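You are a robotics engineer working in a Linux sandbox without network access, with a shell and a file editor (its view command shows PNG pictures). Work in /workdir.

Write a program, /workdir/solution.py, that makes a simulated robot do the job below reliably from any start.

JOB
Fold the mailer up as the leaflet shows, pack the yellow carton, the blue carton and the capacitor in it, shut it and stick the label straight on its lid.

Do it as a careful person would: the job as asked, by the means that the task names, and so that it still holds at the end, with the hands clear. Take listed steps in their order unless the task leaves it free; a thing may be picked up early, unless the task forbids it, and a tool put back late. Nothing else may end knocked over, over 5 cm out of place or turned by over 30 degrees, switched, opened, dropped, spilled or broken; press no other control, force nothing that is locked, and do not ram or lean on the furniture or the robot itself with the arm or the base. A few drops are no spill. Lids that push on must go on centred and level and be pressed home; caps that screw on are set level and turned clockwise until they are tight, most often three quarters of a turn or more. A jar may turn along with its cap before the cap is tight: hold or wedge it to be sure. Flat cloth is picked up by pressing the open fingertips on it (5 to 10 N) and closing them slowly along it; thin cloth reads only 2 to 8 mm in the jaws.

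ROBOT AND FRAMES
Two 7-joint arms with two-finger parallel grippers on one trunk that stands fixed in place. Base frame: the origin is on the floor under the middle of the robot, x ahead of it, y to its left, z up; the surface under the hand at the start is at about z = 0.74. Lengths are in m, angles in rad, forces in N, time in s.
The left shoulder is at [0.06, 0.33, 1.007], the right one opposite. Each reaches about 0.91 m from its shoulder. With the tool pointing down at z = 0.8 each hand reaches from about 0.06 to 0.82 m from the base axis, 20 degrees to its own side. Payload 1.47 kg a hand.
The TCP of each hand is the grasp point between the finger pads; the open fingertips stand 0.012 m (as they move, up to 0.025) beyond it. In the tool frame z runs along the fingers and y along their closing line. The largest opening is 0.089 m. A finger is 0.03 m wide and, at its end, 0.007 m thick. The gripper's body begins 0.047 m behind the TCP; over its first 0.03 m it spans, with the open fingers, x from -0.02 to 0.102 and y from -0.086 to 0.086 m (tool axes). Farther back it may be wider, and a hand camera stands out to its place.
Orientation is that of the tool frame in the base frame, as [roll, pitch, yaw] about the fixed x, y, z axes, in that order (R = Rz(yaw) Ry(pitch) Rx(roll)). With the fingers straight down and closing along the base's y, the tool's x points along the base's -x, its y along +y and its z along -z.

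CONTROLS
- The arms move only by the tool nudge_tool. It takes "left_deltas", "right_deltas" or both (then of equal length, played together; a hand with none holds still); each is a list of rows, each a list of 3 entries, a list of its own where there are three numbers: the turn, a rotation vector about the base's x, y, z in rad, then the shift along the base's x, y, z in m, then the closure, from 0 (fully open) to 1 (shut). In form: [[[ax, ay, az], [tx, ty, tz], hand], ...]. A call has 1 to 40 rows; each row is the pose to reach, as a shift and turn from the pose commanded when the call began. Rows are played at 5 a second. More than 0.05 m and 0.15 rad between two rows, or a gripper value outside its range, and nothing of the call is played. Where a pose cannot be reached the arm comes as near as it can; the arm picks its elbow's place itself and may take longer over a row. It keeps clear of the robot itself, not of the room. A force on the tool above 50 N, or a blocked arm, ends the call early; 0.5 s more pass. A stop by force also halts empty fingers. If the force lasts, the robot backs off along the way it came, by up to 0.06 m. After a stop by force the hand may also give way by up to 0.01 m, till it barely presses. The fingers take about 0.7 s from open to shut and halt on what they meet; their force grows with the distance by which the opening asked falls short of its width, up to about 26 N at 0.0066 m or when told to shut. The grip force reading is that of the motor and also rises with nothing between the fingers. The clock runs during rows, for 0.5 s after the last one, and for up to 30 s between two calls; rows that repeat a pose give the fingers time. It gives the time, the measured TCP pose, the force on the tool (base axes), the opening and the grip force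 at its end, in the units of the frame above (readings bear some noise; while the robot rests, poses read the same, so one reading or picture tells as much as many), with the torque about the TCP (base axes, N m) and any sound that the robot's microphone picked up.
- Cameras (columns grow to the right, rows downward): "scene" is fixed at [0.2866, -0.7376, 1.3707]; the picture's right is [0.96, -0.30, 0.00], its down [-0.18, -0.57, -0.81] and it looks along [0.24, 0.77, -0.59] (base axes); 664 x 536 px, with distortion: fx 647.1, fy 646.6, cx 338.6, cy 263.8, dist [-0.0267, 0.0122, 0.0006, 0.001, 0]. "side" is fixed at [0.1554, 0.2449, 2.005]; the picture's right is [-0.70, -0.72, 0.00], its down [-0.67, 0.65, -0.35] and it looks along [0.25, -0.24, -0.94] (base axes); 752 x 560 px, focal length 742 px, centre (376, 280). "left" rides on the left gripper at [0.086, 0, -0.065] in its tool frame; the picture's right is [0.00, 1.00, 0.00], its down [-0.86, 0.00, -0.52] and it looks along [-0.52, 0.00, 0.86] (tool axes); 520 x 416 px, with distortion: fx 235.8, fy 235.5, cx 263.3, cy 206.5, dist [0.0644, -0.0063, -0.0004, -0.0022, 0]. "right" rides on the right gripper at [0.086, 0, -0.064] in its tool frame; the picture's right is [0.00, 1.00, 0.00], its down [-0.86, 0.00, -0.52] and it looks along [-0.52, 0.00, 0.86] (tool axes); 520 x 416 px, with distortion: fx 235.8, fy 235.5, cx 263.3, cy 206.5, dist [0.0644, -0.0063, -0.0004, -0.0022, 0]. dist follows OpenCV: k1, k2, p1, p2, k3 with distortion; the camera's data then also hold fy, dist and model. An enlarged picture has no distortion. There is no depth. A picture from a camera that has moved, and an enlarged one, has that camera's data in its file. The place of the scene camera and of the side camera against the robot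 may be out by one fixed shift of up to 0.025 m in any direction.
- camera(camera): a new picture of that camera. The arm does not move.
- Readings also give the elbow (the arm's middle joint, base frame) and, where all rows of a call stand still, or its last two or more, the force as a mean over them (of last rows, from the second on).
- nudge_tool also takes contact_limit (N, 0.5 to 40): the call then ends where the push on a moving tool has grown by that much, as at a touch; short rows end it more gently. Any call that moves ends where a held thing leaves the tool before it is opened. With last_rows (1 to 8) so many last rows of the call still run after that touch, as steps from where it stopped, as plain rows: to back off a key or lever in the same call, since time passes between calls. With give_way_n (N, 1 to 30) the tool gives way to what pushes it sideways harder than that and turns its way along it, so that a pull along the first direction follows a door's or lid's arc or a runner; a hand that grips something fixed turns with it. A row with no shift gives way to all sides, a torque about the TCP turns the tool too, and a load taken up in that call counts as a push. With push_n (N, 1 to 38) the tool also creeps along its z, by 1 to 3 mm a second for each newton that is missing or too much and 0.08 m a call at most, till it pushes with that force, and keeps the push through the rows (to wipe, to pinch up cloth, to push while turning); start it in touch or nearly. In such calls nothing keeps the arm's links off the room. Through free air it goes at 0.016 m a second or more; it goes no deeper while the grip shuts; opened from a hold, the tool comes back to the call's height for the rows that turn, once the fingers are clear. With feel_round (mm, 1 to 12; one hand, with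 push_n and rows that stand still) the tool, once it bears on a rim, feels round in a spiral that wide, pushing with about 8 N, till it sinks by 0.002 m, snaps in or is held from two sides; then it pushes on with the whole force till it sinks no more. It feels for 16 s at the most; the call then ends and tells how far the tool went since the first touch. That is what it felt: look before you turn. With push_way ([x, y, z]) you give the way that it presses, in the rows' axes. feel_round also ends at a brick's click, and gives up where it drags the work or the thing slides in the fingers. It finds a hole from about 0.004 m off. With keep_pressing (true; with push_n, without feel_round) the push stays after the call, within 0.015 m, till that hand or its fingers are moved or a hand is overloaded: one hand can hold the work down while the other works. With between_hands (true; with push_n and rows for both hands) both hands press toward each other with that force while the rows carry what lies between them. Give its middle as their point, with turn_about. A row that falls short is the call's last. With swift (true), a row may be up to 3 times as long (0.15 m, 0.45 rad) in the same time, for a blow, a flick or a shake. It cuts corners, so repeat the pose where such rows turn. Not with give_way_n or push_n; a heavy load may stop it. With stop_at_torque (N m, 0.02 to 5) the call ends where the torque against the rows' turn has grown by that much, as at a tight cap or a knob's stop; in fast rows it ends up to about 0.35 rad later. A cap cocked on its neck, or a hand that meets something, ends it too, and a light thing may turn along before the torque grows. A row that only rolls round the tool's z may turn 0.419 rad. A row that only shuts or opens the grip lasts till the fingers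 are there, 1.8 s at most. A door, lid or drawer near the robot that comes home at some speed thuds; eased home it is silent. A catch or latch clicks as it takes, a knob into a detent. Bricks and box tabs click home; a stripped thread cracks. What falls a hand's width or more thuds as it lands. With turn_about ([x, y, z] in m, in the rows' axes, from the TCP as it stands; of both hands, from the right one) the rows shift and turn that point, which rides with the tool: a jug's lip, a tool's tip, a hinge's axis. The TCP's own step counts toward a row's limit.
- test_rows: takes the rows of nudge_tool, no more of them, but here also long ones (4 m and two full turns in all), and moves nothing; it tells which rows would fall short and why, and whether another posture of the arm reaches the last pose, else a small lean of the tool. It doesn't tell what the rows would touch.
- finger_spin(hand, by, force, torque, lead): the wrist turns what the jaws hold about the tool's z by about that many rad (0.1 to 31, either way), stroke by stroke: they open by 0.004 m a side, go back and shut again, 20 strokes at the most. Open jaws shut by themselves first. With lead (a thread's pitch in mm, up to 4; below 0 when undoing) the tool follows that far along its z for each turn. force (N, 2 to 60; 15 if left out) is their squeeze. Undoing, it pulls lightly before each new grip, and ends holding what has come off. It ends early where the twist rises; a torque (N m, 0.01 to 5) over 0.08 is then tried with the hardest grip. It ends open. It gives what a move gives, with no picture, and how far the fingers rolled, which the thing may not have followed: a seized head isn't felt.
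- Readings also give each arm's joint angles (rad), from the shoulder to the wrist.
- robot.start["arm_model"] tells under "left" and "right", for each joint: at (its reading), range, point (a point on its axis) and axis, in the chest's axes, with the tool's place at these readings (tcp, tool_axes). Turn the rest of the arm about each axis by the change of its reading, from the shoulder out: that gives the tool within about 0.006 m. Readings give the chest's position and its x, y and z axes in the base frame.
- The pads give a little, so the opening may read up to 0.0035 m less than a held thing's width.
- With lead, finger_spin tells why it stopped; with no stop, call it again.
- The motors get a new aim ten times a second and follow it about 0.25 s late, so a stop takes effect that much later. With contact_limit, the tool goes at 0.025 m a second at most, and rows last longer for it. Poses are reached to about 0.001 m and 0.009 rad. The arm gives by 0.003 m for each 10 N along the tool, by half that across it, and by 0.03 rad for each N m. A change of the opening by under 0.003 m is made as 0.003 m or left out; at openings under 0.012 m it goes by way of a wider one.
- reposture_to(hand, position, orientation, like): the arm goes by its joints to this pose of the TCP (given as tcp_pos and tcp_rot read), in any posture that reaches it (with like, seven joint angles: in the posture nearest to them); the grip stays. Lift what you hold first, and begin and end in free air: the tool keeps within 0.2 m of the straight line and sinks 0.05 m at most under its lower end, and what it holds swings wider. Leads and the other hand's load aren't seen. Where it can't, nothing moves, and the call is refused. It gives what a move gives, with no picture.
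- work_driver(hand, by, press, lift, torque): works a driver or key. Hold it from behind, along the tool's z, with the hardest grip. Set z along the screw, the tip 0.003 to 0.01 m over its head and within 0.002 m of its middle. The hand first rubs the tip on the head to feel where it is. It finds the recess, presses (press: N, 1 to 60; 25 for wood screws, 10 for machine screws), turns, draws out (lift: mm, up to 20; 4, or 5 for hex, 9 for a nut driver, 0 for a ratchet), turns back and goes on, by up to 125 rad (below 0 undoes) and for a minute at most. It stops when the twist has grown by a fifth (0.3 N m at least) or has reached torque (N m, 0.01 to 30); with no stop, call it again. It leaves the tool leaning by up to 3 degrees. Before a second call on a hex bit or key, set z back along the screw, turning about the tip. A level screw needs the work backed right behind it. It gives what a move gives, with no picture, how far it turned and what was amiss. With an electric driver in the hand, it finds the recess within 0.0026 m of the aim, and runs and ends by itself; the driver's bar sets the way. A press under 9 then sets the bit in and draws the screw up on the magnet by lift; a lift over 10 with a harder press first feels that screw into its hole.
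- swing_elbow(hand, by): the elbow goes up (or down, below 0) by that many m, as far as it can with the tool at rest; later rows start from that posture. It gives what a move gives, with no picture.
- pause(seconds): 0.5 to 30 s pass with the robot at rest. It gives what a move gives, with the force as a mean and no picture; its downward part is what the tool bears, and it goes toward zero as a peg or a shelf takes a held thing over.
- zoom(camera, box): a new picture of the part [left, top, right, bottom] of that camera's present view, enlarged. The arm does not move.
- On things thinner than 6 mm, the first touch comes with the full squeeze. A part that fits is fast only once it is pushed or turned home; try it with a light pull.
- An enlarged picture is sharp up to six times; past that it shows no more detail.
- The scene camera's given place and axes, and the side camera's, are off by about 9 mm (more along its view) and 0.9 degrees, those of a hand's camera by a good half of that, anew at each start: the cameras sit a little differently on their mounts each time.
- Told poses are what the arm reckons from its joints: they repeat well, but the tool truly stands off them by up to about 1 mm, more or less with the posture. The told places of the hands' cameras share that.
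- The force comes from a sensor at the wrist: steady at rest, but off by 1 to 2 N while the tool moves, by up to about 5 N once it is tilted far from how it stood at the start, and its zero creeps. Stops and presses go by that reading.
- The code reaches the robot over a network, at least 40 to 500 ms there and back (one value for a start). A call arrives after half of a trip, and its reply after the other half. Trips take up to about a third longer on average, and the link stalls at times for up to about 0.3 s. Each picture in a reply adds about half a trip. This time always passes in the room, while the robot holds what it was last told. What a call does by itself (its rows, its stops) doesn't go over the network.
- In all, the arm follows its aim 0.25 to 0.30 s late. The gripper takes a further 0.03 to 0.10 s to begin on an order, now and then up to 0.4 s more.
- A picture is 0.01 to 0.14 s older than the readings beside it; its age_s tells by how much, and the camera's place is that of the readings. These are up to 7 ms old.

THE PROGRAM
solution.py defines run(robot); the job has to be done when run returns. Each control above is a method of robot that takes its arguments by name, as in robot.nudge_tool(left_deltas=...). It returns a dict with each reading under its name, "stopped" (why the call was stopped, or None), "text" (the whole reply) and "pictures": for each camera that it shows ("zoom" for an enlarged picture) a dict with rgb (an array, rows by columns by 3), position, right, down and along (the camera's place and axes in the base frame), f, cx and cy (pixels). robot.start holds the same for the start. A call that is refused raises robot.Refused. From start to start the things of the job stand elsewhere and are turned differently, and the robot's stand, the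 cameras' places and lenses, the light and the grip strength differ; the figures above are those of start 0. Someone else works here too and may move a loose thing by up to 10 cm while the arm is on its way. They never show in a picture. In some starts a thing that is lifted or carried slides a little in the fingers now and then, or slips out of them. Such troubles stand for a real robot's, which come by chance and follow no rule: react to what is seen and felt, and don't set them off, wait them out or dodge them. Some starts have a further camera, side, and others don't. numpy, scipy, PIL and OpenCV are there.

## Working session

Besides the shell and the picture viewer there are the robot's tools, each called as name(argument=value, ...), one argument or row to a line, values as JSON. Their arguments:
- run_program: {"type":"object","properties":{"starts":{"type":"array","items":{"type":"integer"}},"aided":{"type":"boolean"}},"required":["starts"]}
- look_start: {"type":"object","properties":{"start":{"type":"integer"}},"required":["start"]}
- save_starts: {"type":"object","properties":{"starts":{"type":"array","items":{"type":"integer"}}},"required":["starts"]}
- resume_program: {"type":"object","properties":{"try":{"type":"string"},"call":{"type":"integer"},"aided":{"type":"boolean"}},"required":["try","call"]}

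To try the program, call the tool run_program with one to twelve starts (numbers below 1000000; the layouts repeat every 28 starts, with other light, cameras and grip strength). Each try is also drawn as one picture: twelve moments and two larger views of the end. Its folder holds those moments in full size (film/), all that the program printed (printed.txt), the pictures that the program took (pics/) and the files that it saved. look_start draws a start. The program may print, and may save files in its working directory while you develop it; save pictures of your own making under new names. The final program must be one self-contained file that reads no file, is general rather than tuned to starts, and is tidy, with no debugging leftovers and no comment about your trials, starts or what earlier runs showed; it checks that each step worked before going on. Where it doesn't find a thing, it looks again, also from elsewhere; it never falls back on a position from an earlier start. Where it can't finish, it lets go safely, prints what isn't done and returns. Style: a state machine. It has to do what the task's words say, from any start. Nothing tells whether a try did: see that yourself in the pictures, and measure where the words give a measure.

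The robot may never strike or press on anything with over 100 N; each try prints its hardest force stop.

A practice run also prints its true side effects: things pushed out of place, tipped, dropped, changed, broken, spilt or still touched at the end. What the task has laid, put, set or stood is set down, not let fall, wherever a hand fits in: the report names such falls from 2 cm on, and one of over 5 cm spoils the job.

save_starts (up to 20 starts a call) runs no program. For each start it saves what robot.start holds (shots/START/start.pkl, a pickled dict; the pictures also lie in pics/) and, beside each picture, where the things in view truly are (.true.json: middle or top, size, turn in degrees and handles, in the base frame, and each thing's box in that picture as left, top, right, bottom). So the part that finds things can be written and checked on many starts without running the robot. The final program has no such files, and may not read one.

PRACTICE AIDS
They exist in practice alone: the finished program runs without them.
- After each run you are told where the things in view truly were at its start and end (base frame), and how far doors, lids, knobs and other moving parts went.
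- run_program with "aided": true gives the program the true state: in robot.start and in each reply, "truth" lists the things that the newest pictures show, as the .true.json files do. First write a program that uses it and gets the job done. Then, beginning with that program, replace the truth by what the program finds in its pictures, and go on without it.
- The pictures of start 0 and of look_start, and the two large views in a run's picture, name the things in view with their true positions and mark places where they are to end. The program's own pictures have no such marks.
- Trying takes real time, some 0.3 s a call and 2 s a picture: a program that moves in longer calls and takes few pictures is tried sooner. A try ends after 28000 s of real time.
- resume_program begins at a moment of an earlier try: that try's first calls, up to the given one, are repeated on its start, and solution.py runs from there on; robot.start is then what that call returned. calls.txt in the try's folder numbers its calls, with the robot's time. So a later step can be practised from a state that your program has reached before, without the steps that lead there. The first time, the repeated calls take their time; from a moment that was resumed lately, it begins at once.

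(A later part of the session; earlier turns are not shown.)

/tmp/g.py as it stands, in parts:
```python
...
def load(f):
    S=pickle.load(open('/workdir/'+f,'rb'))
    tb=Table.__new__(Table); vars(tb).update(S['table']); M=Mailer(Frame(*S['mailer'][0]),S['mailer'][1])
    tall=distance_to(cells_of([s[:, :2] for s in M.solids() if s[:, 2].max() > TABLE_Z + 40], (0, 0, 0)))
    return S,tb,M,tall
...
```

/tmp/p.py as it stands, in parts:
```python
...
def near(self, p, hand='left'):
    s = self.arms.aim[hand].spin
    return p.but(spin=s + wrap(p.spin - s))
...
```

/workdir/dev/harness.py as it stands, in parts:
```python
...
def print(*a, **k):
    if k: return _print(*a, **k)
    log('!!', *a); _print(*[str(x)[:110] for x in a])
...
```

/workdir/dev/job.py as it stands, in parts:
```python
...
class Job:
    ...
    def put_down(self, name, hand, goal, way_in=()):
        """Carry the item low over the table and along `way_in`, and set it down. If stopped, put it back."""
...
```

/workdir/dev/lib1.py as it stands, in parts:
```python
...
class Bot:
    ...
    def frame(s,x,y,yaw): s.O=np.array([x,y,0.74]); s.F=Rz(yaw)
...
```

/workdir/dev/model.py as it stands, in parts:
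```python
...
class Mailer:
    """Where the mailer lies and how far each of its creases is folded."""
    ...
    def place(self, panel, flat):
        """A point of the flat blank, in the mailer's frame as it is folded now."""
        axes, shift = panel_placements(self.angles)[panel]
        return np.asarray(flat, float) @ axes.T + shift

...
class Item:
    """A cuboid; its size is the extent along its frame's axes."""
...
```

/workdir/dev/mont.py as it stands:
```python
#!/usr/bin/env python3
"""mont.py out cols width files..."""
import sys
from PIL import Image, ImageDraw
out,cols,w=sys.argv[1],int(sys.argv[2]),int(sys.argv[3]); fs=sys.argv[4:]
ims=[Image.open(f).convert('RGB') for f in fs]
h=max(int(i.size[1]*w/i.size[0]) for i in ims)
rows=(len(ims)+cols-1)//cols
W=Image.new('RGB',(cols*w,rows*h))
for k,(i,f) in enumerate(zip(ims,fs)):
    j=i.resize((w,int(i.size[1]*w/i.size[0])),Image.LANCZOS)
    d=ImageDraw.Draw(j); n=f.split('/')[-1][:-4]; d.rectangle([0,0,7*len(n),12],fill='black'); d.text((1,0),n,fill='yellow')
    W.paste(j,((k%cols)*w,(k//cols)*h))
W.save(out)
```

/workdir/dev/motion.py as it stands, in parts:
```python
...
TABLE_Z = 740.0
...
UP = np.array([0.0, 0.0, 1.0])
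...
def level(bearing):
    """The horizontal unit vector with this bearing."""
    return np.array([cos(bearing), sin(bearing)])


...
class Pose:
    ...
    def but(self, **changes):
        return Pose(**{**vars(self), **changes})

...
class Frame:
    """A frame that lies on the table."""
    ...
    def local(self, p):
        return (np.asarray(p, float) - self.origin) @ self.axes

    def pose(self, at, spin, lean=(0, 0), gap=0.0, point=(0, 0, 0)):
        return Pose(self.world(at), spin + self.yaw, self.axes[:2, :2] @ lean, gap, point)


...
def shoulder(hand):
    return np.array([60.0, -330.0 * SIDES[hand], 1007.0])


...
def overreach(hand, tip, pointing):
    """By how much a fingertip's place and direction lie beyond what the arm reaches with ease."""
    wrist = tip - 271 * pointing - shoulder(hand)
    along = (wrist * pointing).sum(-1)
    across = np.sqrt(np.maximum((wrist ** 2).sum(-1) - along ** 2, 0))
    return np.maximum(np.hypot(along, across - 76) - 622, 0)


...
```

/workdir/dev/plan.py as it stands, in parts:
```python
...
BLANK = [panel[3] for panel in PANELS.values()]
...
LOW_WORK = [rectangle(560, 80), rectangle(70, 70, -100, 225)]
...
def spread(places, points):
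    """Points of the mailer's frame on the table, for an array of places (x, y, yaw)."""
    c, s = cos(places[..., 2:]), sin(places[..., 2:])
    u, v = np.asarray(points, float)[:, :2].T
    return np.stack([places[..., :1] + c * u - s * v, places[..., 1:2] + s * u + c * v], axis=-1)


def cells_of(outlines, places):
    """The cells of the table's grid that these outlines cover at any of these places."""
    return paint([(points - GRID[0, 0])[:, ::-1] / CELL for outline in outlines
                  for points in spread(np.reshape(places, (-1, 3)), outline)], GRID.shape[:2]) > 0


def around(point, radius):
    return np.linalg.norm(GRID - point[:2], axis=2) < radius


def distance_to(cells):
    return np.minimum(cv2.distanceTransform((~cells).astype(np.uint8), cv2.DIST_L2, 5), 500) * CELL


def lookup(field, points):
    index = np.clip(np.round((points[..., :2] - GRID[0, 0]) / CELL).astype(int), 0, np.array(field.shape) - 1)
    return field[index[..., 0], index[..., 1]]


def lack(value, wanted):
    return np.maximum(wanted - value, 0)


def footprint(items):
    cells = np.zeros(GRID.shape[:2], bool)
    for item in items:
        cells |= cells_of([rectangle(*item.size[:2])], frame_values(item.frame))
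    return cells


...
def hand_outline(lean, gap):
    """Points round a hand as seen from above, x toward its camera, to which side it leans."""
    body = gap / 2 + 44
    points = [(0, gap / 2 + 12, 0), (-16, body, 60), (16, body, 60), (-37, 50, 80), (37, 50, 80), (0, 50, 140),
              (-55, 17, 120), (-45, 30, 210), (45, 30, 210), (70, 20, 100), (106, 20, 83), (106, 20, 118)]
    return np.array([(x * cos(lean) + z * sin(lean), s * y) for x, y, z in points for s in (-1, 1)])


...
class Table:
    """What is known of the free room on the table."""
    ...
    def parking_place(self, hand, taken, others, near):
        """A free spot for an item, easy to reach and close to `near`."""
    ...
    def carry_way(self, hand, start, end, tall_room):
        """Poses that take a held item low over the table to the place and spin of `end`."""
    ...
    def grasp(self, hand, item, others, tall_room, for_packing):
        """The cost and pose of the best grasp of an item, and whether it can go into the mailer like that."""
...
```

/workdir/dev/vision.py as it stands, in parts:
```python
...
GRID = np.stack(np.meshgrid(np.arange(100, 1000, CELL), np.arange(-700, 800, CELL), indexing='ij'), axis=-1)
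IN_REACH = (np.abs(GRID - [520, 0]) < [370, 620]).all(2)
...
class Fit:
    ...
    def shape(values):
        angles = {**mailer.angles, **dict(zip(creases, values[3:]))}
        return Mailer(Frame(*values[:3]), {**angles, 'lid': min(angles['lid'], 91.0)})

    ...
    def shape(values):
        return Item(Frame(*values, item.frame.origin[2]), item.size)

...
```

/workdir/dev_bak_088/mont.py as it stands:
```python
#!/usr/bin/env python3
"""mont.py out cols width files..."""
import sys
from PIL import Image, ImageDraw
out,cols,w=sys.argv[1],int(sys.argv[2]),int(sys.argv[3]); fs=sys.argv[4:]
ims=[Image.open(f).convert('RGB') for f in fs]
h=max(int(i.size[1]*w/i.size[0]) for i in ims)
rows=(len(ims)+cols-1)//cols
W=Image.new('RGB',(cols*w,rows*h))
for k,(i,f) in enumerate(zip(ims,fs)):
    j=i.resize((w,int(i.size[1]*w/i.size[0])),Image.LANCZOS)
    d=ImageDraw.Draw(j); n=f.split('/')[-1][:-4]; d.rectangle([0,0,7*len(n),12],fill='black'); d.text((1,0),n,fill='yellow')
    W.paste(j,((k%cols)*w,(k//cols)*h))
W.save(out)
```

```bash
cd /workdir && sed -n 330,440p dev/job.py; sed -n 457,522p dev/job.py
```

```text
    def tall_room(self):
        tall = [solid[:, :2] for solid in self.mailer.solids() if solid[:, 2].max() > TABLE_Z + 40]
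        return distance_to(cells_of(tall, (0, 0, 0)))

    def fetch(self, name, for_packing, shallow=False):
        """Take hold of an item. Gives the hand, and whether the item can go into the mailer like that."""
        hands = HANDS
        for _ in range(5):
            believed = self.items[name]
            grasps = {h: self.table.grasp(h, believed, self.others(name), self.tall_room(), for_packing) for h in hands}
            across = {h: lack(SIDES[h] * self.place.local(believed.frame.origin)[0], 0) for h in hands}
            hand = min(hands, key=lambda h: grasps[h][0] + 0.25 * across[h])
            (_, pose, packable), hands, self.aside = grasps[hand], [hand], {OTHER[hand]: min(across[hand], 200)}
            near = pose.moved(-82 * pose.axes[:, 2])
            onward = [pose, pose.moved(UP * 27)]
            if for_packing and packable:
                onward += self.way_inside(hand, pose, 0, 10)
            self.approach(hand, [within_reach(hand, near.moved(UP * 155)), near], onward, leeway=25)
            self.items[name], fit = fit_item([self.eyes.shoot(hand, believed.solids(), 45)], name, believed, 8)
            shift = (self.items[name].frame.origin - believed.frame.origin)[:2]
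            swing = wrap(self.items[name].frame.yaw - believed.frame.yaw)
            if fit.support > 0.35 and np.linalg.norm(shift) < 14 and abs(swing) < 15:
                break
            self.rise(hand)
            if fit.support <= 0.35:
                self.search(name)
                hands = HANDS
        else:
            raise Setback(f'the {name} is not where it is expected')
        width, pose = pose.gap - 16, pose.turned(UP * swing, pose.at).moved([*shift, 2.5 * shallow])
        self.arms.move({hand: pose.moved(UP * 32)}, step=18)
        check(not self.arms.move({hand: pose}, step=5, contact_limit=8), f'a finger has met something at the {name}')
        self.arms.move({hand: pose.but(gap=width - 7)})
        check(abs(self.arms.gap(hand) - width + 1) < 4, f'the {name} is not between the fingers')
        return hand, packable

    def put_down(self, name, hand, goal, way_in=()):
        """Carry the item low over the table and along `way_in`, and set it down. If stopped, put it back."""
        arms, item, start, width = self.arms, self.items[name], self.arms.aim[hand], self.arms.gap(hand)
        lifted = start.moved(UP * 27)
        way = [lifted, *self.table.carry_way(hand, lifted, [*way_in, goal][0], self.tall_room()), *way_in]
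        try:
            arms.move({hand: way}, carrying=True, step=24)
            check(abs(arms.gap(hand) - width) < 4, f'the {name} has slipped')
            arms.move({hand: goal}, step=5, contact_limit=5)
            check(arms.aim[hand].at[2] < goal.at[2] + 12, f'something is in the way of the {name}')
        except Setback:
            if abs(arms.gap(hand) - width) < 4:
                passed = np.argmin([np.linalg.norm(pose.at - arms.aim[hand].at) for pose in way])
                arms.move({hand: way[passed::-1]}, carrying=True, step=24)
                arms.move({hand: start}, step=5, contact_limit=5)
            raise
        finally:
            end = arms.aim[hand]
            self.items[name] = self.lying(name, *end.at[:2], item.frame.yaw + end.spin - start.spin)
        arms.move({hand: end.but(gap=width + 6)})
        arms.move({hand: arms.aim[hand].moved(UP * 32)}, step=12)

    def lying(self, name, x, y, yaw):
        on_card = lookup(cells_of([solid[:, :2] for solid in self.mailer.solids()], (0, 0, 0)), np.array([x, y]))
        return Item(Frame(x, y, yaw, TABLE_Z + CARD * on_card), ITEMS[name])

    def set_aside(self, name, hand, taken, near):
        pose = self.arms.aim[hand]
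        spot = self.table.parking_place(hand, taken, self.others(name), near)
        down = pose.but(at=np.r_[spot[:2], TABLE_Z + pose.at[2] - self.items[name].frame.origin[2] + 0.5])
        self.put_down(name, hand, down)
        self.rise(hand)

    def way_inside(self, hand, grasp, u, height):
        """Poses that take an item, held at this height, over a side wall and down to the mailer's floor."""
        s, lean = SIDES[hand], np.linalg.norm(grasp.lean)
        v = 0.7 * lean - 10
        return [self.mailer.frame.pose(np.add(at, UP * height), FACING[hand], (0, -lean), grasp.gap)
                for at in ((s * 175, v - 12, 27), (s * 150, v - 8, 80), (u, v, 80), (u, v, 68), (u, v, CARD + 0.5))]

    def put_in(self, name, u):
        """Carry an item over a side wall and set it down on the mailer's floor."""
        hand, packable = self.fetch(name, True, shallow=abs(u) < 23)
        s, frame, pose = SIDES[hand], self.mailer.frame, self.arms.aim[hand]
        if not packable:
            taken = cells_of([rectangle(360, 260, 0, 30)], frame_values(frame))
            self.set_aside(name, hand, taken, frame.world((s * 250, 0, 0)))
            raise Setback(f'the {name} has to be taken anew')
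        *way_in, goal = self.way_inside(hand, pose, u, pose.at[2] - self.items[name].frame.origin[2])
        self.put_down(name, hand, goal, way_in)
        return hand

    def reach_in(self, hand, path, **options):
        """Take the shut fingers into the mailer and along a path of points in its frame."""
        poses = [self.mailer.frame.pose(at, FACING[hand], (0, -6 - max(at[1], 0))) for at in path]
        if self.arms.aim[hand].at[2] > TABLE_Z + 100:
            self.approach(hand, [poses[0].moved(self.along(0, -25, 180))], poses)
        self.arms.move({hand: poses[0].moved(UP * 28)}, step=15)
        check(not self.arms.move({hand: poses[0]}, step=5, contact_limit=6), 'the fingers find no room in the mailer')
        self.arms.move({hand: poses}, step=6, **options)
        self.arms.resync(hand)
        self.arms.move({hand: poses[-1].moved(UP * 30)}, step=15)

    def shift_item(self, name, hand, goal):
        """Push an item toward a side wall, which also squares it. Any other way, draw it by its top."""
        frame, item = self.mailer.frame, self.items[name]
        corners = frame.local(item.solids()[0])
        (u, v, _), way = corners.mean(0), np.sign(goal)
        if abs(goal) > 23 and way * (goal - u) > -2 and np.abs(corners[:, 1]).max() < ROOM_INSIDE[1]:
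            start, end = u - way * (np.ptp(corners[:, 0]) / 2 + 14), goal - way * (min(item.size[:2]) / 2 + 6.5)
            self.reach_in(hand, [(a, np.clip(v - 2, -20, 6), 14) for a in (start, end, end - 5 * way)])
        else:
            top, v, near = CARD + item.size[2] + 4, 0.0, np.clip(v, -20, 6) - v
            path = [(u, corners[:, 1].mean() + near, top)] * 6 + [(goal, near, top)]
            self.reach_in(hand, path, push_n=3, push_way=[0, 0, -1])
    def pack(self, name, goal):
        """Set an item down between the side walls, where the hand fits in, and push it on to its place."""
        self.release()
        hand, half = 'left', min(ITEMS[name][:2]) / 2
        if self.near_mailer(name, 60):
            self.look_inside(name, hand)
        if not self.near_mailer(name, 0):
            hand = self.put_in(name, np.clip(goal, -23, 23))
            if abs(goal) > 23:
                self.shift_item(name, hand, goal)
        for _ in range(4):
            corners = self.look_inside(name, hand)
            check(self.near_mailer(name, 0), f'the {name} is not in the mailer')
            leaves_room = abs(goal) < 23 or (np.sign(goal) * corners[:, 0]).min() > abs(goal) - half - 4
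            if leaves_room and (np.abs(corners[:, :2]) < ROOM_INSIDE).all():
                return
            self.shift_item(name, hand, goal)
        raise Setback(f'the {name} lies in the way')

    def check_contents(self):
        self.look()
        for state in ('yellow', 'blue', 'capacitor'):
            name = STATES[state][2]
            corners = self.look_inside(name, 'left')
            inside = (np.abs(corners[:, :2]) < np.add(ROOM_INSIDE, 2)).all()
            check(inside, f'the {name} does not lie well inside', redo=state)

    def near_mailer(self, name, margin):
        u, v, _ = self.mailer.frame.local(self.items[name].frame.origin)
        return abs(u) < HALF_U + margin and abs(v) < HALF_V + margin

    # ------------------------------------------------------------ laying out
    def drag(self, stroke):
        """Press both hands on the blank and draw them along their paths. Gives the number of the last pose reached."""
        arms = self.arms
        self.travel({hand: [within_reach(hand, path[0].moved(UP * 150)), *(path[0].moved(UP * z) for z in (25, 12, 6))]
                     for hand, path in stroke.items()})
        arms.attempt({hand: [pose.moved(UP * 3) for pose in path[:1] * 6 + path] for hand, path in stroke.items()},
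                     step=5, dwell=2, push_n=9, push_way=[0, 0, -1])
        last = np.argmin(sum(np.linalg.norm([pose.at - arms.aim[hand].at for pose in path], axis=1)
                             for hand, path in stroke.items()))
        arms.move({hand: [path[last].moved(UP * 14), path[last].moved(UP * 35)] for hand, path in stroke.items()})
        for hand in HANDS:
            arms.resync(hand)
        arms.move({hand: within_reach(hand, path[last].moved(UP * 150)) for hand, path in stroke.items()})
        return last

    def align(self):
        """Clear the items out of the way and drag the blank, with both hands, to the place of work."""
        for _ in range(20):
            frame = self.mailer.frame
            there = np.linalg.norm(frame.origin - self.place.origin) < 9 and abs(wrap(frame.yaw - self.place.yaw)) < 3.5
            route = self.table.route(frame, frame if there else self.place, list(self.items.values()))
            taken = cells_of(BLANK, route) | cells_of(LOW_WORK, route[-1])
            in_the_way = [name for name, item in self.items.items() if distance_to(taken)[footprint([item])].min() < 12]
            if in_the_way:
                name = in_the_way[0]
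                self.set_aside(name, self.fetch(name, False)[0], taken, self.items[name].frame.origin)
                continue
            if there:
                return
            self.mailer = Mailer(Frame(*route[self.drag(self.table.stroke(route))]))
            self.look(slack=12)
        raise Setback('the blank does not come to the place of work')

    # ------------------------------------------------------------ folding
```

```bash
cd /workdir && ls runs/112_start189/film | tr '\n' ' '; python3 dev/mont.py v/f189.png 2 664 $(ls runs/112_start189/film/* | sed -n '1p;3p;4p;12p'); grep -n "class Table" -A 95 dev/plan.py; grep -n "def find_clutter" -A 22 dev/vision.py
```

```text
00_0s.png 01_40s.png 02_95s.png 03_141s.png 04_228s.png 05_322s.png 06_501s.png 07_697s.png 08_860s.png 09_1010s.png 10_1245s.png 11_1398s.png 85:class Table:
86-    """What is known of the free room on the table."""
87-
88-    def __init__(self, edge, clutter, label):
89-        self.edge = edge
90-        feeder = cells_of([FEEDER, LABEL], frame_values(label.frame))
91-        clutter = clutter & (GRID[..., 0] > edge + 20) & (distance_to(feeder) > 45)
92-        _, parts, stats, _ = cv2.connectedComponentsWithStats(clutter.astype(np.uint8))
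93-        self.room = distance_to(clutter & (stats[parts, cv2.CC_STAT_AREA] > 250) | feeder)
94-        self.free = IN_REACH & (GRID[..., 0] > edge + 8) & (self.room > 6) & (distance_to(feeder) > 40)
95-
96-    def work_place(self, mailer, items):
97-        """Where to fold: facing the robot, on the table, within reach and with room for the hands."""
98-        places = np.stack(np.meshgrid(np.arange(self.edge + 60, 640, 8), np.arange(-150, 300, 10),
99-                                      np.arange(-120, -50, 3)), axis=-1).reshape(-1, 3).astype(float)
100-        x, y, yaw = places.T
101-        askew = np.abs(yaw + 90 - 0.9 * np.degrees(np.arctan2(y, x)))
102-        cost = 1.2 * askew + 3 * lack(4, askew) + 0.1 * np.abs(y)
103-        cost += 4 * lack(np.abs(spread(places, [FRONT_EDGE])[:, 0, 0] - self.edge - 3), 20)
104-        cost += 0.6 * lack(x, 490) + 0.1 * lack(490, x) + 0.03 * np.hypot(*(places[:, :2] - mailer.frame.origin[:2]).T)
105-        room = lookup(self.room, spread(places, probe_points(BLANK + HIGH_WORK)))
106-        cost += 3 * lack(room.min(1), 16) + 50 * (room == 0).sum(1)
107-        cost += 3 * lack(spread(places, [(-86, -52), (86, -52), (165, -20)])[..., 0].min(1), self.edge + 20)
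108-        for hand, point, lean in (('left', (-62, 226), (-45, -5)), ('right', (18, 85), (28, 0))):
109-            tip = np.c_[spread(places, [point])[:, 0], np.full(len(x), TABLE_Z + 15)]
110-            pointing = Pose(UP, 0, lean).axes[:, 2]
111-            pointing = np.c_[spread(places * [0, 0, 1], [pointing])[:, 0], np.full(len(x), pointing[2])]
112-            cost += 3 * overreach(hand, tip, pointing)
113-        taken = distance_to(stamp(BLANK + LOW_WORK, 0, 400) > 0)
114-        for item in items:
115-            way = item.frame.origin[:2] - places[:, :2]
116-            local = np.c_[way[:, 0] * cos(yaw) + way[:, 1] * sin(yaw), way[:, 1] * cos(yaw) - way[:, 0] * sin(yaw)]
117-            cost += 5 * (lookup(taken, local + 400 + GRID[0, 0]) < 50)
118-        return Frame(*places[cost.argmin()])
119-
120-    def farther_out(self, place):
121-        """The place, moved away from the chest as far as there is room, for work with the fingers pointing forward."""
122-        spots = place.world(np.outer(np.arange(0, lack(place.origin[0], 505) + 1, 10), (0, 1, 0)))
123-        places = np.c_[spots[:, :2], np.full(len(spots), place.yaw)]
124-        free = lookup(self.room, spread(places, probe_points([rectangle(260, 200)]))).min(1) > 8
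125-        return Frame(*places[max(np.cumprod(free).sum() - 1, 0)])
126-
127-    def route(self, start, goal, items):
128-        """Places through which to drag the blank: to some spot, round on that spot, and on to the goal."""
129-        first, last = (np.r_[frame.world(MIDDLE)[:2], frame.yaw] for frame in (start, goal))
130-        spots = np.vstack([(first[:2] + last[:2]) / 2, GRID[::4, ::4].reshape(-1, 2)])
131-        spots = spots[(spots[:, 0] > self.edge + 90) & (spots[:, 0] < 700) & (lookup(self.room, spots) > 150)]
132-        outline, item_room = probe_points(BLANK) - MIDDLE[:2], distance_to(footprint(items))
133-        allowed = min(14, lookup(self.room, spread(first, outline)).min())
134-        best, short = (np.inf, None), wrap(last[2] - first[2])
135-        for swing in [short] + [short - 360 * np.sign(short)] * int(abs(short) > 120):
136-            for length, ways in detours(first, np.r_[last[:2], first[2] + swing], spots):
137-                points = spread(ways, outline)
138-                room = lookup(self.room, points)
139-                cost = 0.5 * abs(swing) + 0.2 * length
140-                cost += 4 * lack(room, allowed).max(2).sum(1) + 50 * (room == 0).sum((1, 2))
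141-                cost += 0.03 * lack(points[..., 0], self.edge - 30).max(2).sum(1)
142-                cost += 0.3 * lack(lookup(item_room, points), 15).max(2).sum(1)
143-                if cost.min() < best[0]:
144-                    best = cost.min(), np.vstack([first, ways[cost.argmin()]])
145-        way = best[1]
146-        length = np.r_[0, np.cumsum(np.linalg.norm(np.diff(way, axis=0) * [1, 1, 3], axis=1) + 1e-6)]
147-        way = np.array([np.interp(np.linspace(0, length[-1], 2 + int(length[-1] / 10)), length, w) for w in way.T]).T
148-        return np.c_[spread(way, [-MIDDLE])[:, 0], way[:, 2]]
149-
150-    def stroke(self, route):
151-        """Poses of both hands that drag the blank along as much of its route as one hold allows."""
152-        points = spread(route, HANDLES)
153-        points = np.dstack([points, np.full(points.shape[:2], TABLE_Z + CARD)])
154-        usable = {}
155-        for hand, s in SIDES.items():
156-            way, lean = heading(hand, points), drag_lean(hand, points)
157-            pointing = np.dstack([cos(way) * sin(lean), sin(way) * sin(lean), -cos(lean)])
158-            camera = points[..., :2] + 90 * np.dstack([cos(way - s * 105), sin(way - s * 105)])
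159-            usable[hand] = ((points[..., 0] > self.edge + 12) & (overreach(hand, points, pointing) == 0)
160-                            & (lookup(self.room, points - 75 * pointing) > 62)
161-                            & (lookup(self.room, points) > 25) & (lookup(self.room, camera) > 25))
162-        apart = points[:, :, None] - points[:, None]
163-        good = usable['left'][:, :, None] & usable['right'][:, None] & (apart[..., 1] > 150)
164-        good[np.abs(route[:, 2] - route[0, 2]) > 40] = False
165-        steps = np.cumprod(good, axis=0).sum(0)
166-        pair = np.unravel_index(np.argmax(steps + np.linalg.norm(apart[0], axis=-1) / 150 * (steps > 1)), steps.shape)
167-        if steps[pair] < 2:
168-            raise Setback('the hands find no hold by which to drag the blank')
169-        stroke = {}
170-        for hand, k in zip(HANDS, pair):
171-            track = points[:steps[pair], k]
172-            way, lean = heading(hand, track.mean(0)), drag_lean(hand, track)
173-            stroke[hand] = [Pose(p, way - 90 * SIDES[hand], -a * level(way)) for p, a in zip(track, lean)]
174-        return stroke
175-
176-    def parking_place(self, hand, taken, others, near):
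177-        """A free spot for an item, easy to reach and close to `near`."""
178-        spots = np.dstack([GRID, np.full(GRID.shape[:2], TABLE_Z + 8)])
179-        cost = np.linalg.norm(GRID - near[:2], axis=2) + 30 * lack(distance_to(taken), 58)
180-        cost += 20 * lack(self.room, 62) + 20 * lack(GRID[..., 0], self.edge + 45)
345:def find_clutter(views, things):
346-    """Cells of the table that no view shows to be bare, or to be covered by one of these solids only."""
347-    bare = np.zeros(GRID.shape[:2], bool)
348-    for view in views:
349-        slope = np.hypot(*np.gradient(cv2.GaussianBlur(np.log(view.bright), (0, 0), 0.8)))
350-        hue = cv2.GaussianBlur(np.dstack([view.warm, view.green]), (0, 0), 1.5)
351-        odd = (slope > 0.03) | (np.linalg.norm(hue, axis=2) > 0.12) | (view.bright < 0.5)
352-        known = cv2.dilate(paint([view.project(solid) for solid in things], view.shape), disc(5))
353-        odd, weight = view.ground((odd & (known == 0) & (view.seen > 0)).astype(np.float32), 0.0)
354-        odd = cv2.morphologyEx((odd > 0.5).astype(np.uint8), cv2.MORPH_CLOSE, disc(7))
355-        bare |= (odd == 0) & (weight > 0.08)
356-    return ~bare
357-
358-
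359-class Eyes:
360-    """Takes pictures with the hands' cameras."""
361-
362-    def __init__(self, robot, arms):
363-        self.robot, self.arms = robot, arms
364-        self.errors = {hand: np.zeros(6) for hand in HANDS}
365-        self.mounts = {}
366-        for hand in HANDS:
367-            shot, pose = robot.camera(camera=hand)['pictures'][hand], arms.measured(hand)
```

View /workdir/v/f189.png

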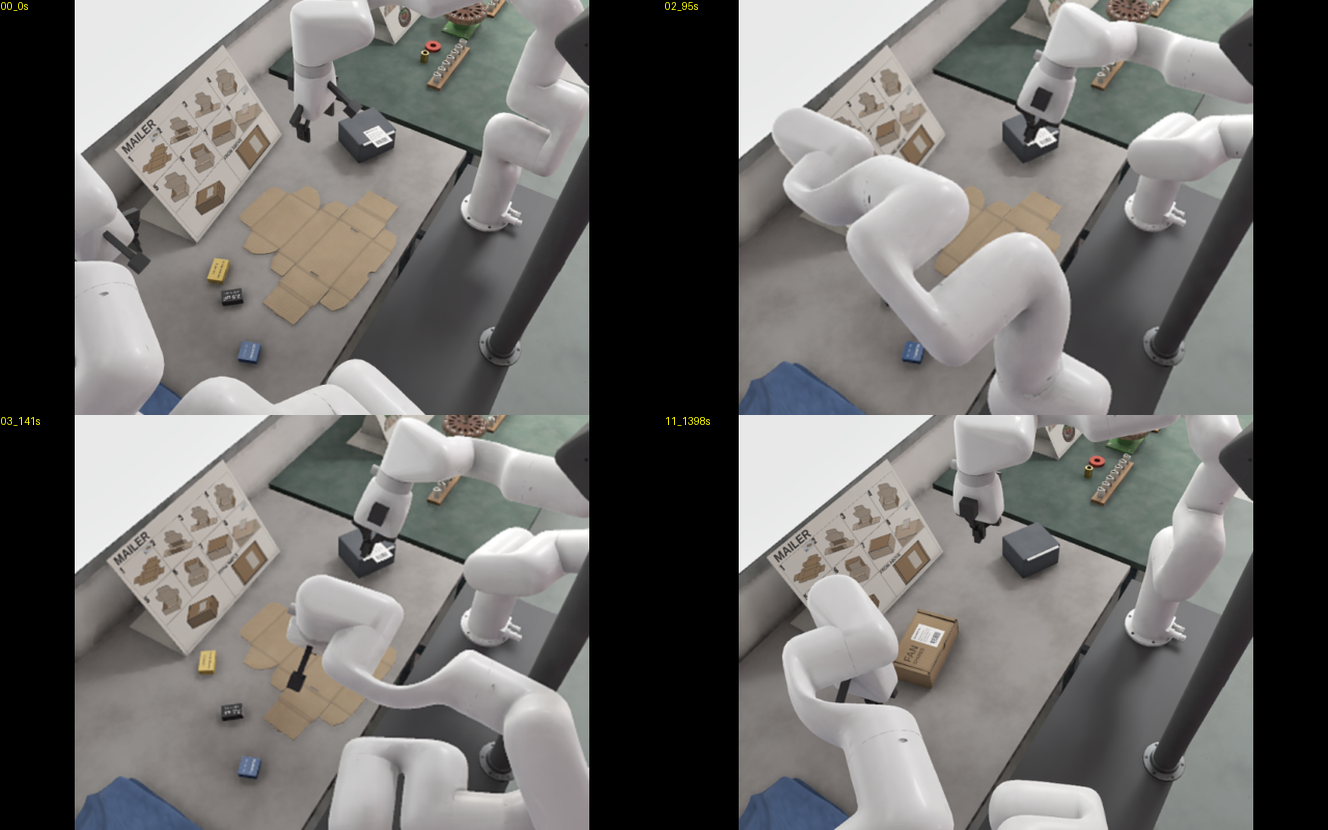

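```bash
cd /workdir && sed -n 176,223p dev/plan.py; sed -n 1,84p dev/plan.py | grep -n "def \|^[A-Z_]* =" ; grep -n "def around" -A 4 dev/*.py | head -8; grep -a "^!!" runs/0[78][0-9]_start*/log.txt | grep -a "in the way of" | cut -c1-120
```

```text
    def parking_place(self, hand, taken, others, near):
        """A free spot for an item, easy to reach and close to `near`."""
        spots = np.dstack([GRID, np.full(GRID.shape[:2], TABLE_Z + 8)])
        cost = np.linalg.norm(GRID - near[:2], axis=2) + 30 * lack(distance_to(taken), 58)
        cost += 20 * lack(self.room, 62) + 20 * lack(GRID[..., 0], self.edge + 45)
        cost += 15 * lack(distance_to(footprint(others)), 62)
        cost += 10 * overreach(hand, spots + (spots - shoulder(hand)) * [0.04, 0.04, 0], -UP)
        return spots[np.unravel_index(cost.argmin(), cost.shape)]

    def carry_way(self, hand, start, end, tall_room):
        """Poses that take a held item low over the table to the place and spin of `end`."""
        first, last = (np.r_[pose.at[:2], pose.spin] for pose in (start, end))
        lean = start.lean @ level(start.spin)
        spots = np.vstack([(first + last)[:2] / 2, GRID[::4, ::4].reshape(-1, 2)])
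        best = np.inf, None
        for length, ways in detours(first, last, spots[np.linalg.norm(spots - spots[0], axis=1) < 280]):
            tips = np.dstack([ways[..., :2], np.full(ways.shape[:2], start.at[2])])
            spins = ways[..., 2]
            pointing = -np.dstack([sin(lean) * cos(spins), sin(lean) * sin(spins), np.full(spins.shape, cos(lean))])
            trouble = 3 * lack(lookup(tall_room, spread(ways, hand_outline(lean, start.gap))), 25).max(2)
            trouble += lack(lookup(self.room, ways), 50) + lack(ways[..., 0], self.edge + 35)
            trouble += overreach(hand, tips, pointing)
            cost = 0.1 * length + trouble.sum(1) + 5 * trouble.max(1)
            if cost.min() < best[0]:
                best = cost.min(), ways[cost.argmin()]
        return [start.but(at=(x, y, start.at[2]), spin=spin, lean=lean * level(spin)) for x, y, spin in best[1]]

    def grasp(self, hand, item, others, tall_room, for_packing):
        """The cost and pose of the best grasp of an item, and whether it can go into the mailer like that."""
        options, item_room = [], distance_to(footprint(others))
        for quarter in range(4):
            width = item.size[1 - quarter % 2]
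            middle = heading(hand, item.frame.origin)
            spin = middle + wrap(item.frame.yaw + 90 * quarter - middle)
            place = np.r_[item.frame.origin[:2], spin]
            fingers = spread(place, rectangle(20, width + 28))
            for lean in (PACK_LEAN, 20, 0, -20, -38, 35):
                pose = Pose(item.frame.world((0, 0, 5 + 15 * abs(sin(lean)))), spin, lean * level(spin), width + 16)
                outline = spread(place, hand_outline(lean, pose.gap))
                packable = width <= min(item.size[:2]) + 1 and lean in (PACK_LEAN, 20)
                cost = 0.1 * abs(lean - PACK_LEAN) + 3 * lack(168, abs(spin - middle))
                cost += 0.03 * abs(spin - (FACING[hand] - 90 if for_packing else middle))
                cost += 0.1 * width + 0.03 * np.linalg.norm(pose.at - shoulder(hand))
                cost += 3 * overreach(hand, pose.at, pose.axes[:, 2]) + 4 * lack(lookup(item_room, fingers).min(), 12)
                cost += 3 * lack(lookup(self.room, fingers).min(), 20) + 4 * lack(lookup(tall_room, outline).min(), 22)
                cost += 2 * lack(lookup(self.room, outline).min(), 10) * (lean > 20)
                options.append((cost + 25 * (for_packing and not packable), pose, packable))
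        return min(options, key=lambda option: option[0])
4:MIDDLE = np.array([0.0, 45.0, 0.0])
5:FRONT_EDGE = np.array([-30.0, -HALF_V - WALL, 0.0])
6:BLANK = [panel[3] for panel in PANELS.values()]
8:LOW_WORK = [rectangle(560, 80), rectangle(70, 70, -100, 225)]
9:HIGH_WORK = [rectangle(680, 170, 0, -28), rectangle(520, 60, 0, 80), rectangle(160, 110, -155, 222)]
11:HANDLES = np.array([(s * u, v, CARD) for s in (-1, 1) for u, v in
15:def probe_points(outlines):
24:def spread(places, points):
31:def cells_of(outlines, places):
37:def around(point, radius):
41:def distance_to(cells):
45:def lookup(field, points):
50:def lack(value, wanted):
54:def footprint(items):
61:def drag_lean(hand, points):
66:def hand_outline(lean, gap):
74:def detours(first, last, spots):
dev/plan.py:37:def around(point, radius):
dev/plan.py-38-    return np.linalg.norm(GRID - point[:2], axis=2) < radius
dev/plan.py-39-
dev/plan.py-40-
dev/plan.py-41-def distance_to(cells):
```

```bash
cd /workdir && for s in 186 188 191; do echo == $s; grep -a -B7 -A12 '^!! [ab]' runs/112_start$s/log.txt | sed 's/ J\[[^]]*\]//g' | cut -c1-150 | grep -av "rest \|repo\|rise\|back_out"; done
```

```text
== 186
  item 17 capa sup 0.76 err [-0.2,-0.6,-0.1]
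== align call 17 t28 real27 J [8,-17,-25,126,9,69,-151] [-12,-45,34,162,16,41,59] place [524,160,-75] edge 384.00
  . 19 t34 fetch l [-213.4,-197.3,88.5] [-0,-0.1,0.3] g52.4 | 
  item 20 yell sup 1.00 err [-1.2,-0.2,0.2]
  . 21 t36 fetch l [-197.9,-194.4,39.1] [-0.2,0,0] g52.4 | 
  . 22 t38 fetch l [-198.6,-194.8,7.6] [-0.2,0,0.2] g52.4 | 
  . 23 t39 fetch l [-198.1,-194.8,7.5] [0.1,0.3,0.1] g29.1 | 
!! align: the yellow carton is not between the fingers
== align call 29 t49 real43 J [-26,-31,17,135,9,75,5] [-20,9,53,101,-8,73,88] place [524,160,-75] edge 384.00
  . 30 t52 view_from l [66.5,-86.3,250.7] [0.1,-0,-0.1] g0.0 r [47.9,182.9,251.7] [-0.2,1.1,0.5] g0.0 | 
  look 32 lr sup 0.98 err [0.6,-0,0.1] moved [-0.2,0.1,0]
  . 34 t58 fetch l [-212.6,-197.3,88.7] [-0.1,-0.2,0.2] g52.4 | 
  item 35 yell sup 0.00 err [-81.6,-46.8,-8.8]
== 188
  . 289 t702 fetch l [-313.8,35.6,88.3] [0.3,0.5,0.4] g55.8 | 
  item 290 blue sup 0.99 err [-0.3,-0.7,-0.4]
  . 291 t704 fetch l [-320.5,47.8,39.6] [0.2,0.1,0.1] g55.8 | 
  . 292 t706 fetch l [-320.2,47.8,6.7] [0.4,0.4,0.2] g55.8 | 
  . 293 t708 fetch l [-320.6,48.3,7.6] [0.7,0.4,0.1] g40.2 | 
  * 294 t711 put_down l [-223.1,6,34.4] [-0.2,0.6,-0.5] g33.1 | stopped in row 12 (left hand): the held thing left the tool
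!! blue: stopped in row 12 (left hand): the held thing left the tool; the commanded pose is now the measured one
== blue call 298 t717 real969 J [63,-47,-43,134,-30,85,-120] [17,-22,11,129,4,73,116]
  . 299 t722 view_from l [-96.1,-43.1,259.3] [0,1.4,0.9] g0.0 r [106.5,-19.2,258.8] [-0.2,-0.1,-0.6] g0.0 | 
  look 301 lr sup 1.00 err [-0.5,-0.8,-0.3] moved [0.2,-0,0]
  . 302 t724 fetch r [238.5,-64.2,259.7] [-0.1,-0.5,-0.2] g0.0 | 
  reach 303 fetch 2 left hand : row 11, 12 (row 11: joint 7 at its end ; short by 0.001 m and 0.297 rad; another posture of the arm reaches the last p
  . 307 t732 fetch l [-226,19.5,88.4] [0.1,-0.1,0.4] g56.6 | 
== 191
  . 259 t641 fetch l [-247.4,136.9,88.1] [-0.5,-0.2,0.2] g56.0 | 
  item 260 blue sup 0.98 err [-1.3,0.3,0.2]
  . 261 t643 fetch l [-255.6,149.5,39.2] [-0.1,-0.2,0.4] g56.0 | 
  . 262 t645 fetch l [-255.7,149.1,7.5] [-0.4,-0.3,0.6] g56.0 | 
  . 263 t646 fetch l [-255.5,149.4,7.1] [-0.6,-0.1,0.2] g33.2 | 
!! blue: the blue carton is not between the fingers
== blue call 267 t654 real916 J [78,-34,-51,125,-27,79,-105] [37,-19,-18,126,-6,72,112]
  . 268 t658 view_from l [-98.4,-36.5,258.4] [0.7,0.4,0.6] g0.0 r [104.3,-25.7,258.2] [0.3,-0.5,-1.6] g0.0 | 
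  look 270 lr sup 1.00 err [0.4,-0.3,-0.4] moved [-0.2,0.1,-0]
  . 271 t661 fetch r [233.8,-74.5,259.5] [0.2,0.3,-0.3] g0.0 | 
  . 275 t672 fetch l [-245.6,138.4,88.1] [-0.5,-0.2,0.3] g56.0 | 
  item 276 blue sup 0.00 err [42.4,77.3,1.2]
```

```bash
cd /workdir && sed -n 22,72p dev/plan.py; cat dev/offline.py; ls runs/112_start189/*.pkl | head -30 | tr '\n' ' '
```

```text
def spread(places, points):
    """Points of the mailer's frame on the table, for an array of places (x, y, yaw)."""
    c, s = cos(places[..., 2:]), sin(places[..., 2:])
    u, v = np.asarray(points, float)[:, :2].T
    return np.stack([places[..., :1] + c * u - s * v, places[..., 1:2] + s * u + c * v], axis=-1)


def cells_of(outlines, places):
    """The cells of the table's grid that these outlines cover at any of these places."""
    return paint([(points - GRID[0, 0])[:, ::-1] / CELL for outline in outlines
                  for points in spread(np.reshape(places, (-1, 3)), outline)], GRID.shape[:2]) > 0


def around(point, radius):
    return np.linalg.norm(GRID - point[:2], axis=2) < radius


def distance_to(cells):
    return np.minimum(cv2.distanceTransform((~cells).astype(np.uint8), cv2.DIST_L2, 5), 500) * CELL


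def lookup(field, points):
    index = np.clip(np.round((points[..., :2] - GRID[0, 0]) / CELL).astype(int), 0, np.array(field.shape) - 1)
    return field[index[..., 0], index[..., 1]]


def lack(value, wanted):
    return np.maximum(wanted - value, 0)


def footprint(items):
    cells = np.zeros(GRID.shape[:2], bool)
    for item in items:
        cells |= cells_of([rectangle(*item.size[:2])], frame_values(item.frame))
    return cells


def drag_lean(hand, points):
    """How far a dragging hand leans toward its shoulder, for reach. Close by it leans away, so as not to dig in."""
    return np.interp(np.linalg.norm((points - shoulder(hand))[..., :2], axis=-1), [400, 600, 720], [-20, 0, 22])


def hand_outline(lean, gap):
    """Points round a hand as seen from above, x toward its camera, to which side it leans."""
    body = gap / 2 + 44
    points = [(0, gap / 2 + 12, 0), (-16, body, 60), (16, body, 60), (-37, 50, 80), (37, 50, 80), (0, 50, 140),
              (-55, 17, 120), (-45, 30, 210), (45, 30, 210), (70, 20, 100), (106, 20, 83), (106, 20, 118)]
    return np.array([(x * cos(lean) + z * sin(lean), s * y) for x, y, z in points for s in (-1, 1)])

import sys,pickle,time
sys.path.insert(0,'/workdir')
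import os; os.chdir('/tmp')
exec(''.join(open('/workdir/dev/%s.py'%f).read() for f in ('motion','model','vision','plan','folds','job')))
def views_of(raws):
    out=[]
    for shot,jpg,hand,poses,err in raws:
        shot=dict(shot); shot['rgb']=cv2.imdecode(jpg,1)
        out.append(View(shot,hand,{h:Pose(**p) for h,p in poses.items()},err))
    return out
if __name__=='__main__':
    D=pickle.load(open('/workdir/runs/057_start0/d0233_mailer.pkl','rb'))
    V=views_of(D['views']); t=time.time()
    m,fit=fit_mailer(V,Mailer(Frame(*D['frame']),D['angles']),30.,D['creases'])
    print(frame_values(m.frame),D['T']['mailer']['centre'],D['T']['mailer']['yaw'],fit.support,m.angles['lid'],time.time()-t)
    S=pickle.load(open('/workdir/runs/057_start0/state_capacitor_215.pkl','rb'))
    tb=Table.__new__(Table); vars(tb).update(S['table']); M=Mailer(Frame(*S['mailer'][0]),S['mailer'][1])
    tall=distance_to(cells_of([s[:, :2] for s in M.solids() if s[:, 2].max() > TABLE_Z + 40], (0, 0, 0)))
    it=Item(Frame(*S['items']['capacitor'][0]),S['items']['capacitor'][1])
    c,p,ok=tb.grasp('left',it,[],tall,True); print(c,M.frame.local(p.at),p.spin-M.frame.yaw,p.lean,ok)
    t=time.time(); W=tb.carry_way('left',p,M.frame.pose((-175,-15,30),-90),tall); print(time.time()-t)
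    for w in W: print(M.frame.local(w.at).round(),round(w.spin-M.frame.yaw),lookup(tall,spread(np.r_[w.at[:2],w.spin],hand_outline(10,30))).min().round())
runs/112_start189/d0013_item.pkl runs/112_start189/d0013_survey.pkl runs/112_start189/d0015_item.pkl runs/112_start189/d0017_item.pkl runs/112_start189/d0020_item.pkl runs/112_start189/d0032_mailer.pkl runs/112_start189/d0035_item.pkl runs/112_start189/d0042_item.pkl runs/112_start189/d0045_item.pkl runs/112_start189/d0060_mailer.pkl runs/112_start189/d0063_item.pkl runs/112_start189/d0078_mailer.pkl runs/112_start189/d0081_item.pkl runs/112_start189/d0096_mailer.pkl runs/112_start189/d0099_item.pkl runs/112_start189/d0110_item.pkl runs/112_start189/d0121_item.pkl runs/112_start189/d0136_mailer.pkl runs/112_start189/d0143_mailer.pkl runs/112_start189/d0161_mailer.pkl runs/112_start189/d0176_mailer.pkl runs/112_start189/d0183_mailer.pkl runs/112_start189/d0199_mailer.pkl runs/112_start189/d0206_mailer.pkl runs/112_start189/d0218_mailer.pkl runs/112_start189/d0229_mailer.pkl runs/112_start189/d0241_mailer.pkl runs/112_start189/d0254_mailer.pkl runs/112_start189/d0278_mailer.pkl runs/112_start189/d0285_mailer.pkl 
```

```bash
cd /workdir && python3 - <<'EOF'
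p=open('dev/plan.py').read()
old=p[p.index("    def parking_place("):p.index("    def carry_way(")]
new='''    def parking_place(self, hand, grasp, taken, others, near):
        """A free spot for an item that is held like this: easy to reach, with room for the hand, close to `near`."""
        spots = np.dstack([GRID, np.full(GRID.shape[:2], TABLE_Z + 8)])
        outline = spread(np.r_[0, 0, grasp.spin], hand_outline(grasp.lean @ level(grasp.spin), grasp.gap))
        cost = np.linalg.norm(GRID - near[:2], axis=2) + 30 * lack(distance_to(taken), 58) + 300 * self.shunned
        cost += 20 * lack(self.room, 62) + 20 * lack(GRID[..., 0], self.edge + 45)
        cost += 4 * lack(lookup(self.room, GRID[:, :, None] + outline).min(2), 40)
        cost += 15 * lack(distance_to(footprint(others)), 62)
        cost += 10 * overreach(hand, spots + (spots - shoulder(hand)) * [0.04, 0.04, 0], -UP)
        return spots[np.unravel_index(cost.argmin(), cost.shape)]

'''
p=p.replace(old,new)
p=p.replace("""        self.free = IN_REACH & (GRID[..., 0] > edge + 8) & (self.room > 6) & (distance_to(feeder) > 40)
""","""        self.free = IN_REACH & (GRID[..., 0] > edge + 8) & (self.room > 6) & (distance_to(feeder) > 40)
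        self.shunned = np.zeros_like(self.free)
""")
open('dev/plan.py','w').write(p)
open('/tmp/oldpark.py','w').write('class Old:\n'+old)
s=open('dev/job.py').read()
s=s.replace('''        spot = self.table.parking_place(hand, taken, self.others(name), near)
        down = pose.but(at=np.r_[spot[:2], TABLE_Z + pose.at[2] - self.items[name].frame.origin[2] + 0.5])
        self.put_down(name, hand, down)
''','''        spot = self.table.parking_place(hand, pose, taken, self.others(name), near)
        down = pose.but(at=np.r_[spot[:2], TABLE_Z + pose.at[2] - self.items[name].frame.origin[2] + 0.5])
        try:
            self.put_down(name, hand, down)
        except Setback:
            self.table.shunned |= around(spot, 60)
            raise
''')
open('dev/job.py','w').write(s)
EOF
cat > /tmp/park.py <<'EOF'
exec(open('/workdir/dev/offline.py').read().split("if __name__")[0]); exec(open('/tmp/oldpark.py').read())
import glob
seen=set()
for f in sorted(glob.glob('/workdir/runs/112_start189/state_align_57.pkl')+glob.glob('/workdir/runs/112*/state_align_1?.pkl')+glob.glob('/workdir/runs/08[1-7]*/state_align_1?.pkl')+glob.glob('/workdir/runs/078*/state_align_1?.pkl'))[::-1]:
    n=int(f.split('start')[1].split('/')[0])%28
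    if n in seen and '57' not in f and '189' not in f: continue
    seen.add(n)
    S=pickle.load(open(f,'rb')); tb=Table.__new__(Table); vars(tb).update(S['table']); tb.shunned=np.zeros_like(tb.free)
    M=Mailer(Frame(*S['mailer'][0]),S['mailer'][1]); place=Frame(*S['place']); items={k:Item(Frame(*a),z) for k,(a,z) in S['items'].items()}
    route=tb.route(M.frame,place,list(items.values())); taken=cells_of(BLANK,route)|cells_of(LOW_WORK,route[-1])
    tall=distance_to(np.zeros_like(tb.free))
    for name in list(items):
        it=items[name]
        if distance_to(taken)[footprint([it])].min()>=12: continue
        others=[i for k,i in items.items() if k!=name]
        hand='left' if place.local(it.frame.origin)[0]<0 else 'right'
        g=tb.grasp(hand,it,others,tall,False)[1]; g=g.but(gap=g.gap-23)
        out=spread(np.r_[0,0,g.spin],hand_outline(g.lean@level(g.spin),g.gap))
        a=Old.parking_place(tb,hand,taken,others,it.frame.origin); t=time.time(); b=tb.parking_place(hand,g,taken,others,it.frame.origin); t=time.time()-t
        R=lambda p:'%s room %.0f hand %.0f taken %.0f'%(p[:2].round(),lookup(tb.room,p),lookup(tb.room,p[:2]+out).min(),lookup(distance_to(taken),p))
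        print(n,name[:4],'spin %.0f'%g.spin,R(a),'' if (a==b).all() else '-> '+R(b)+' over %.0f'%overreach(hand,b,-UP))
        items[name]=Item(Frame(b[0],b[1],it.frame.yaw),it.size)
print(t)
EOF
python3 /tmp/park.py
```

```text
23 blue spin -53 [680. 256.] room 169 hand 116 taken 116 
22 yell spin -39 [728. 276.] room 117 hand 18 taken 58 -> [716. 300.] room 124 hand 40 taken 84 over 0
22 capa spin 30 [596. 344.] room 132 hand 48 taken 60 
21 yell spin -57 [644. 228.] room 64 hand 0 taken 58 -> [548. 288.] room 142 hand 45 taken 58 over 0
21 blue spin 22 [408. 312.] room 116 hand 52 taken 58 
21 capa spin 40 [480. 360.] room 66 hand 0 taken 139 -> [640. 260.] room 95 hand 41 taken 61 over 0
21 yell spin -69 [504. 280.] room 148 hand 74 taken 58 
21 blue spin 22 [408. 312.] room 116 hand 52 taken 58 
21 capa spin 40 [588. 296.] room 142 hand 79 taken 61 
20 capa spin 40 [628. 332.] room 144 hand 48 taken 60 
19 yell spin -3 [644. 384.] room 96 hand 36 taken 140 -> [644. 380.] room 100 hand 40 taken 136 over 0
18 yell spin 19 [672. 400.] room 127 hand 60 taken 58 
18 blue spin 19 [580. 420.] room 112 hand 44 taken 70 
18 capa spin 11 [644. 468.] room 60 hand 0 taken 131 
17 yell spin -6 [548. 348.] room 180 hand 112 taken 58 
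17 blue spin -48 [632. 380.] room 146 hand 52 taken 60 
17 capa spin 12 [516. 440.] room 92 hand 24 taken 60 
16 yell spin 57 [536. 328.] room 154 hand 36 taken 58 
15 capa spin -33 [472. 340.] room 90 hand 35 taken 60 -> [476. 340.] room 90 hand 36 taken 60 over 0
13 capa spin 46 [500. 416.] room 166 hand 61 taken 58 
12 yell spin 77 [640. 376.] room 146 hand 16 taken 59 -> [608. 356.] room 168 hand 40 taken 59 over 0
12 blue spin 47 [556. 436.] room 92 hand 0 taken 60 -> [688. 412.] room 112 hand 40 taken 76 over 0
12 capa spin -44 [380. 460.] room 71 hand 16 taken 60 -> [372. 348.] room 185 hand 129 taken 58 over 0
9 yell spin 8 [668. 324.] room 108 hand 48 taken 58 
9 blue spin 29 [740. 368.] room 62 hand 0 taken 121 
0 yell spin -50 [396. 220.] room 159 hand 109 taken 58 
0 capa spin -76 [616. 144.] room 170 hand 109 taken 59 Traceback (most recent call last):
  File "/tmp/park.py", line 8, in <module>
    S=pickle.load(open(f,'rb')); tb=Table.__new__(Table); vars(tb).update(S['table']); tb.shunned=np.zeros_like(tb.free)
                                                                                                                ^^^^^^^
AttributeError: 'Table' object has no attribute 'free'
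```

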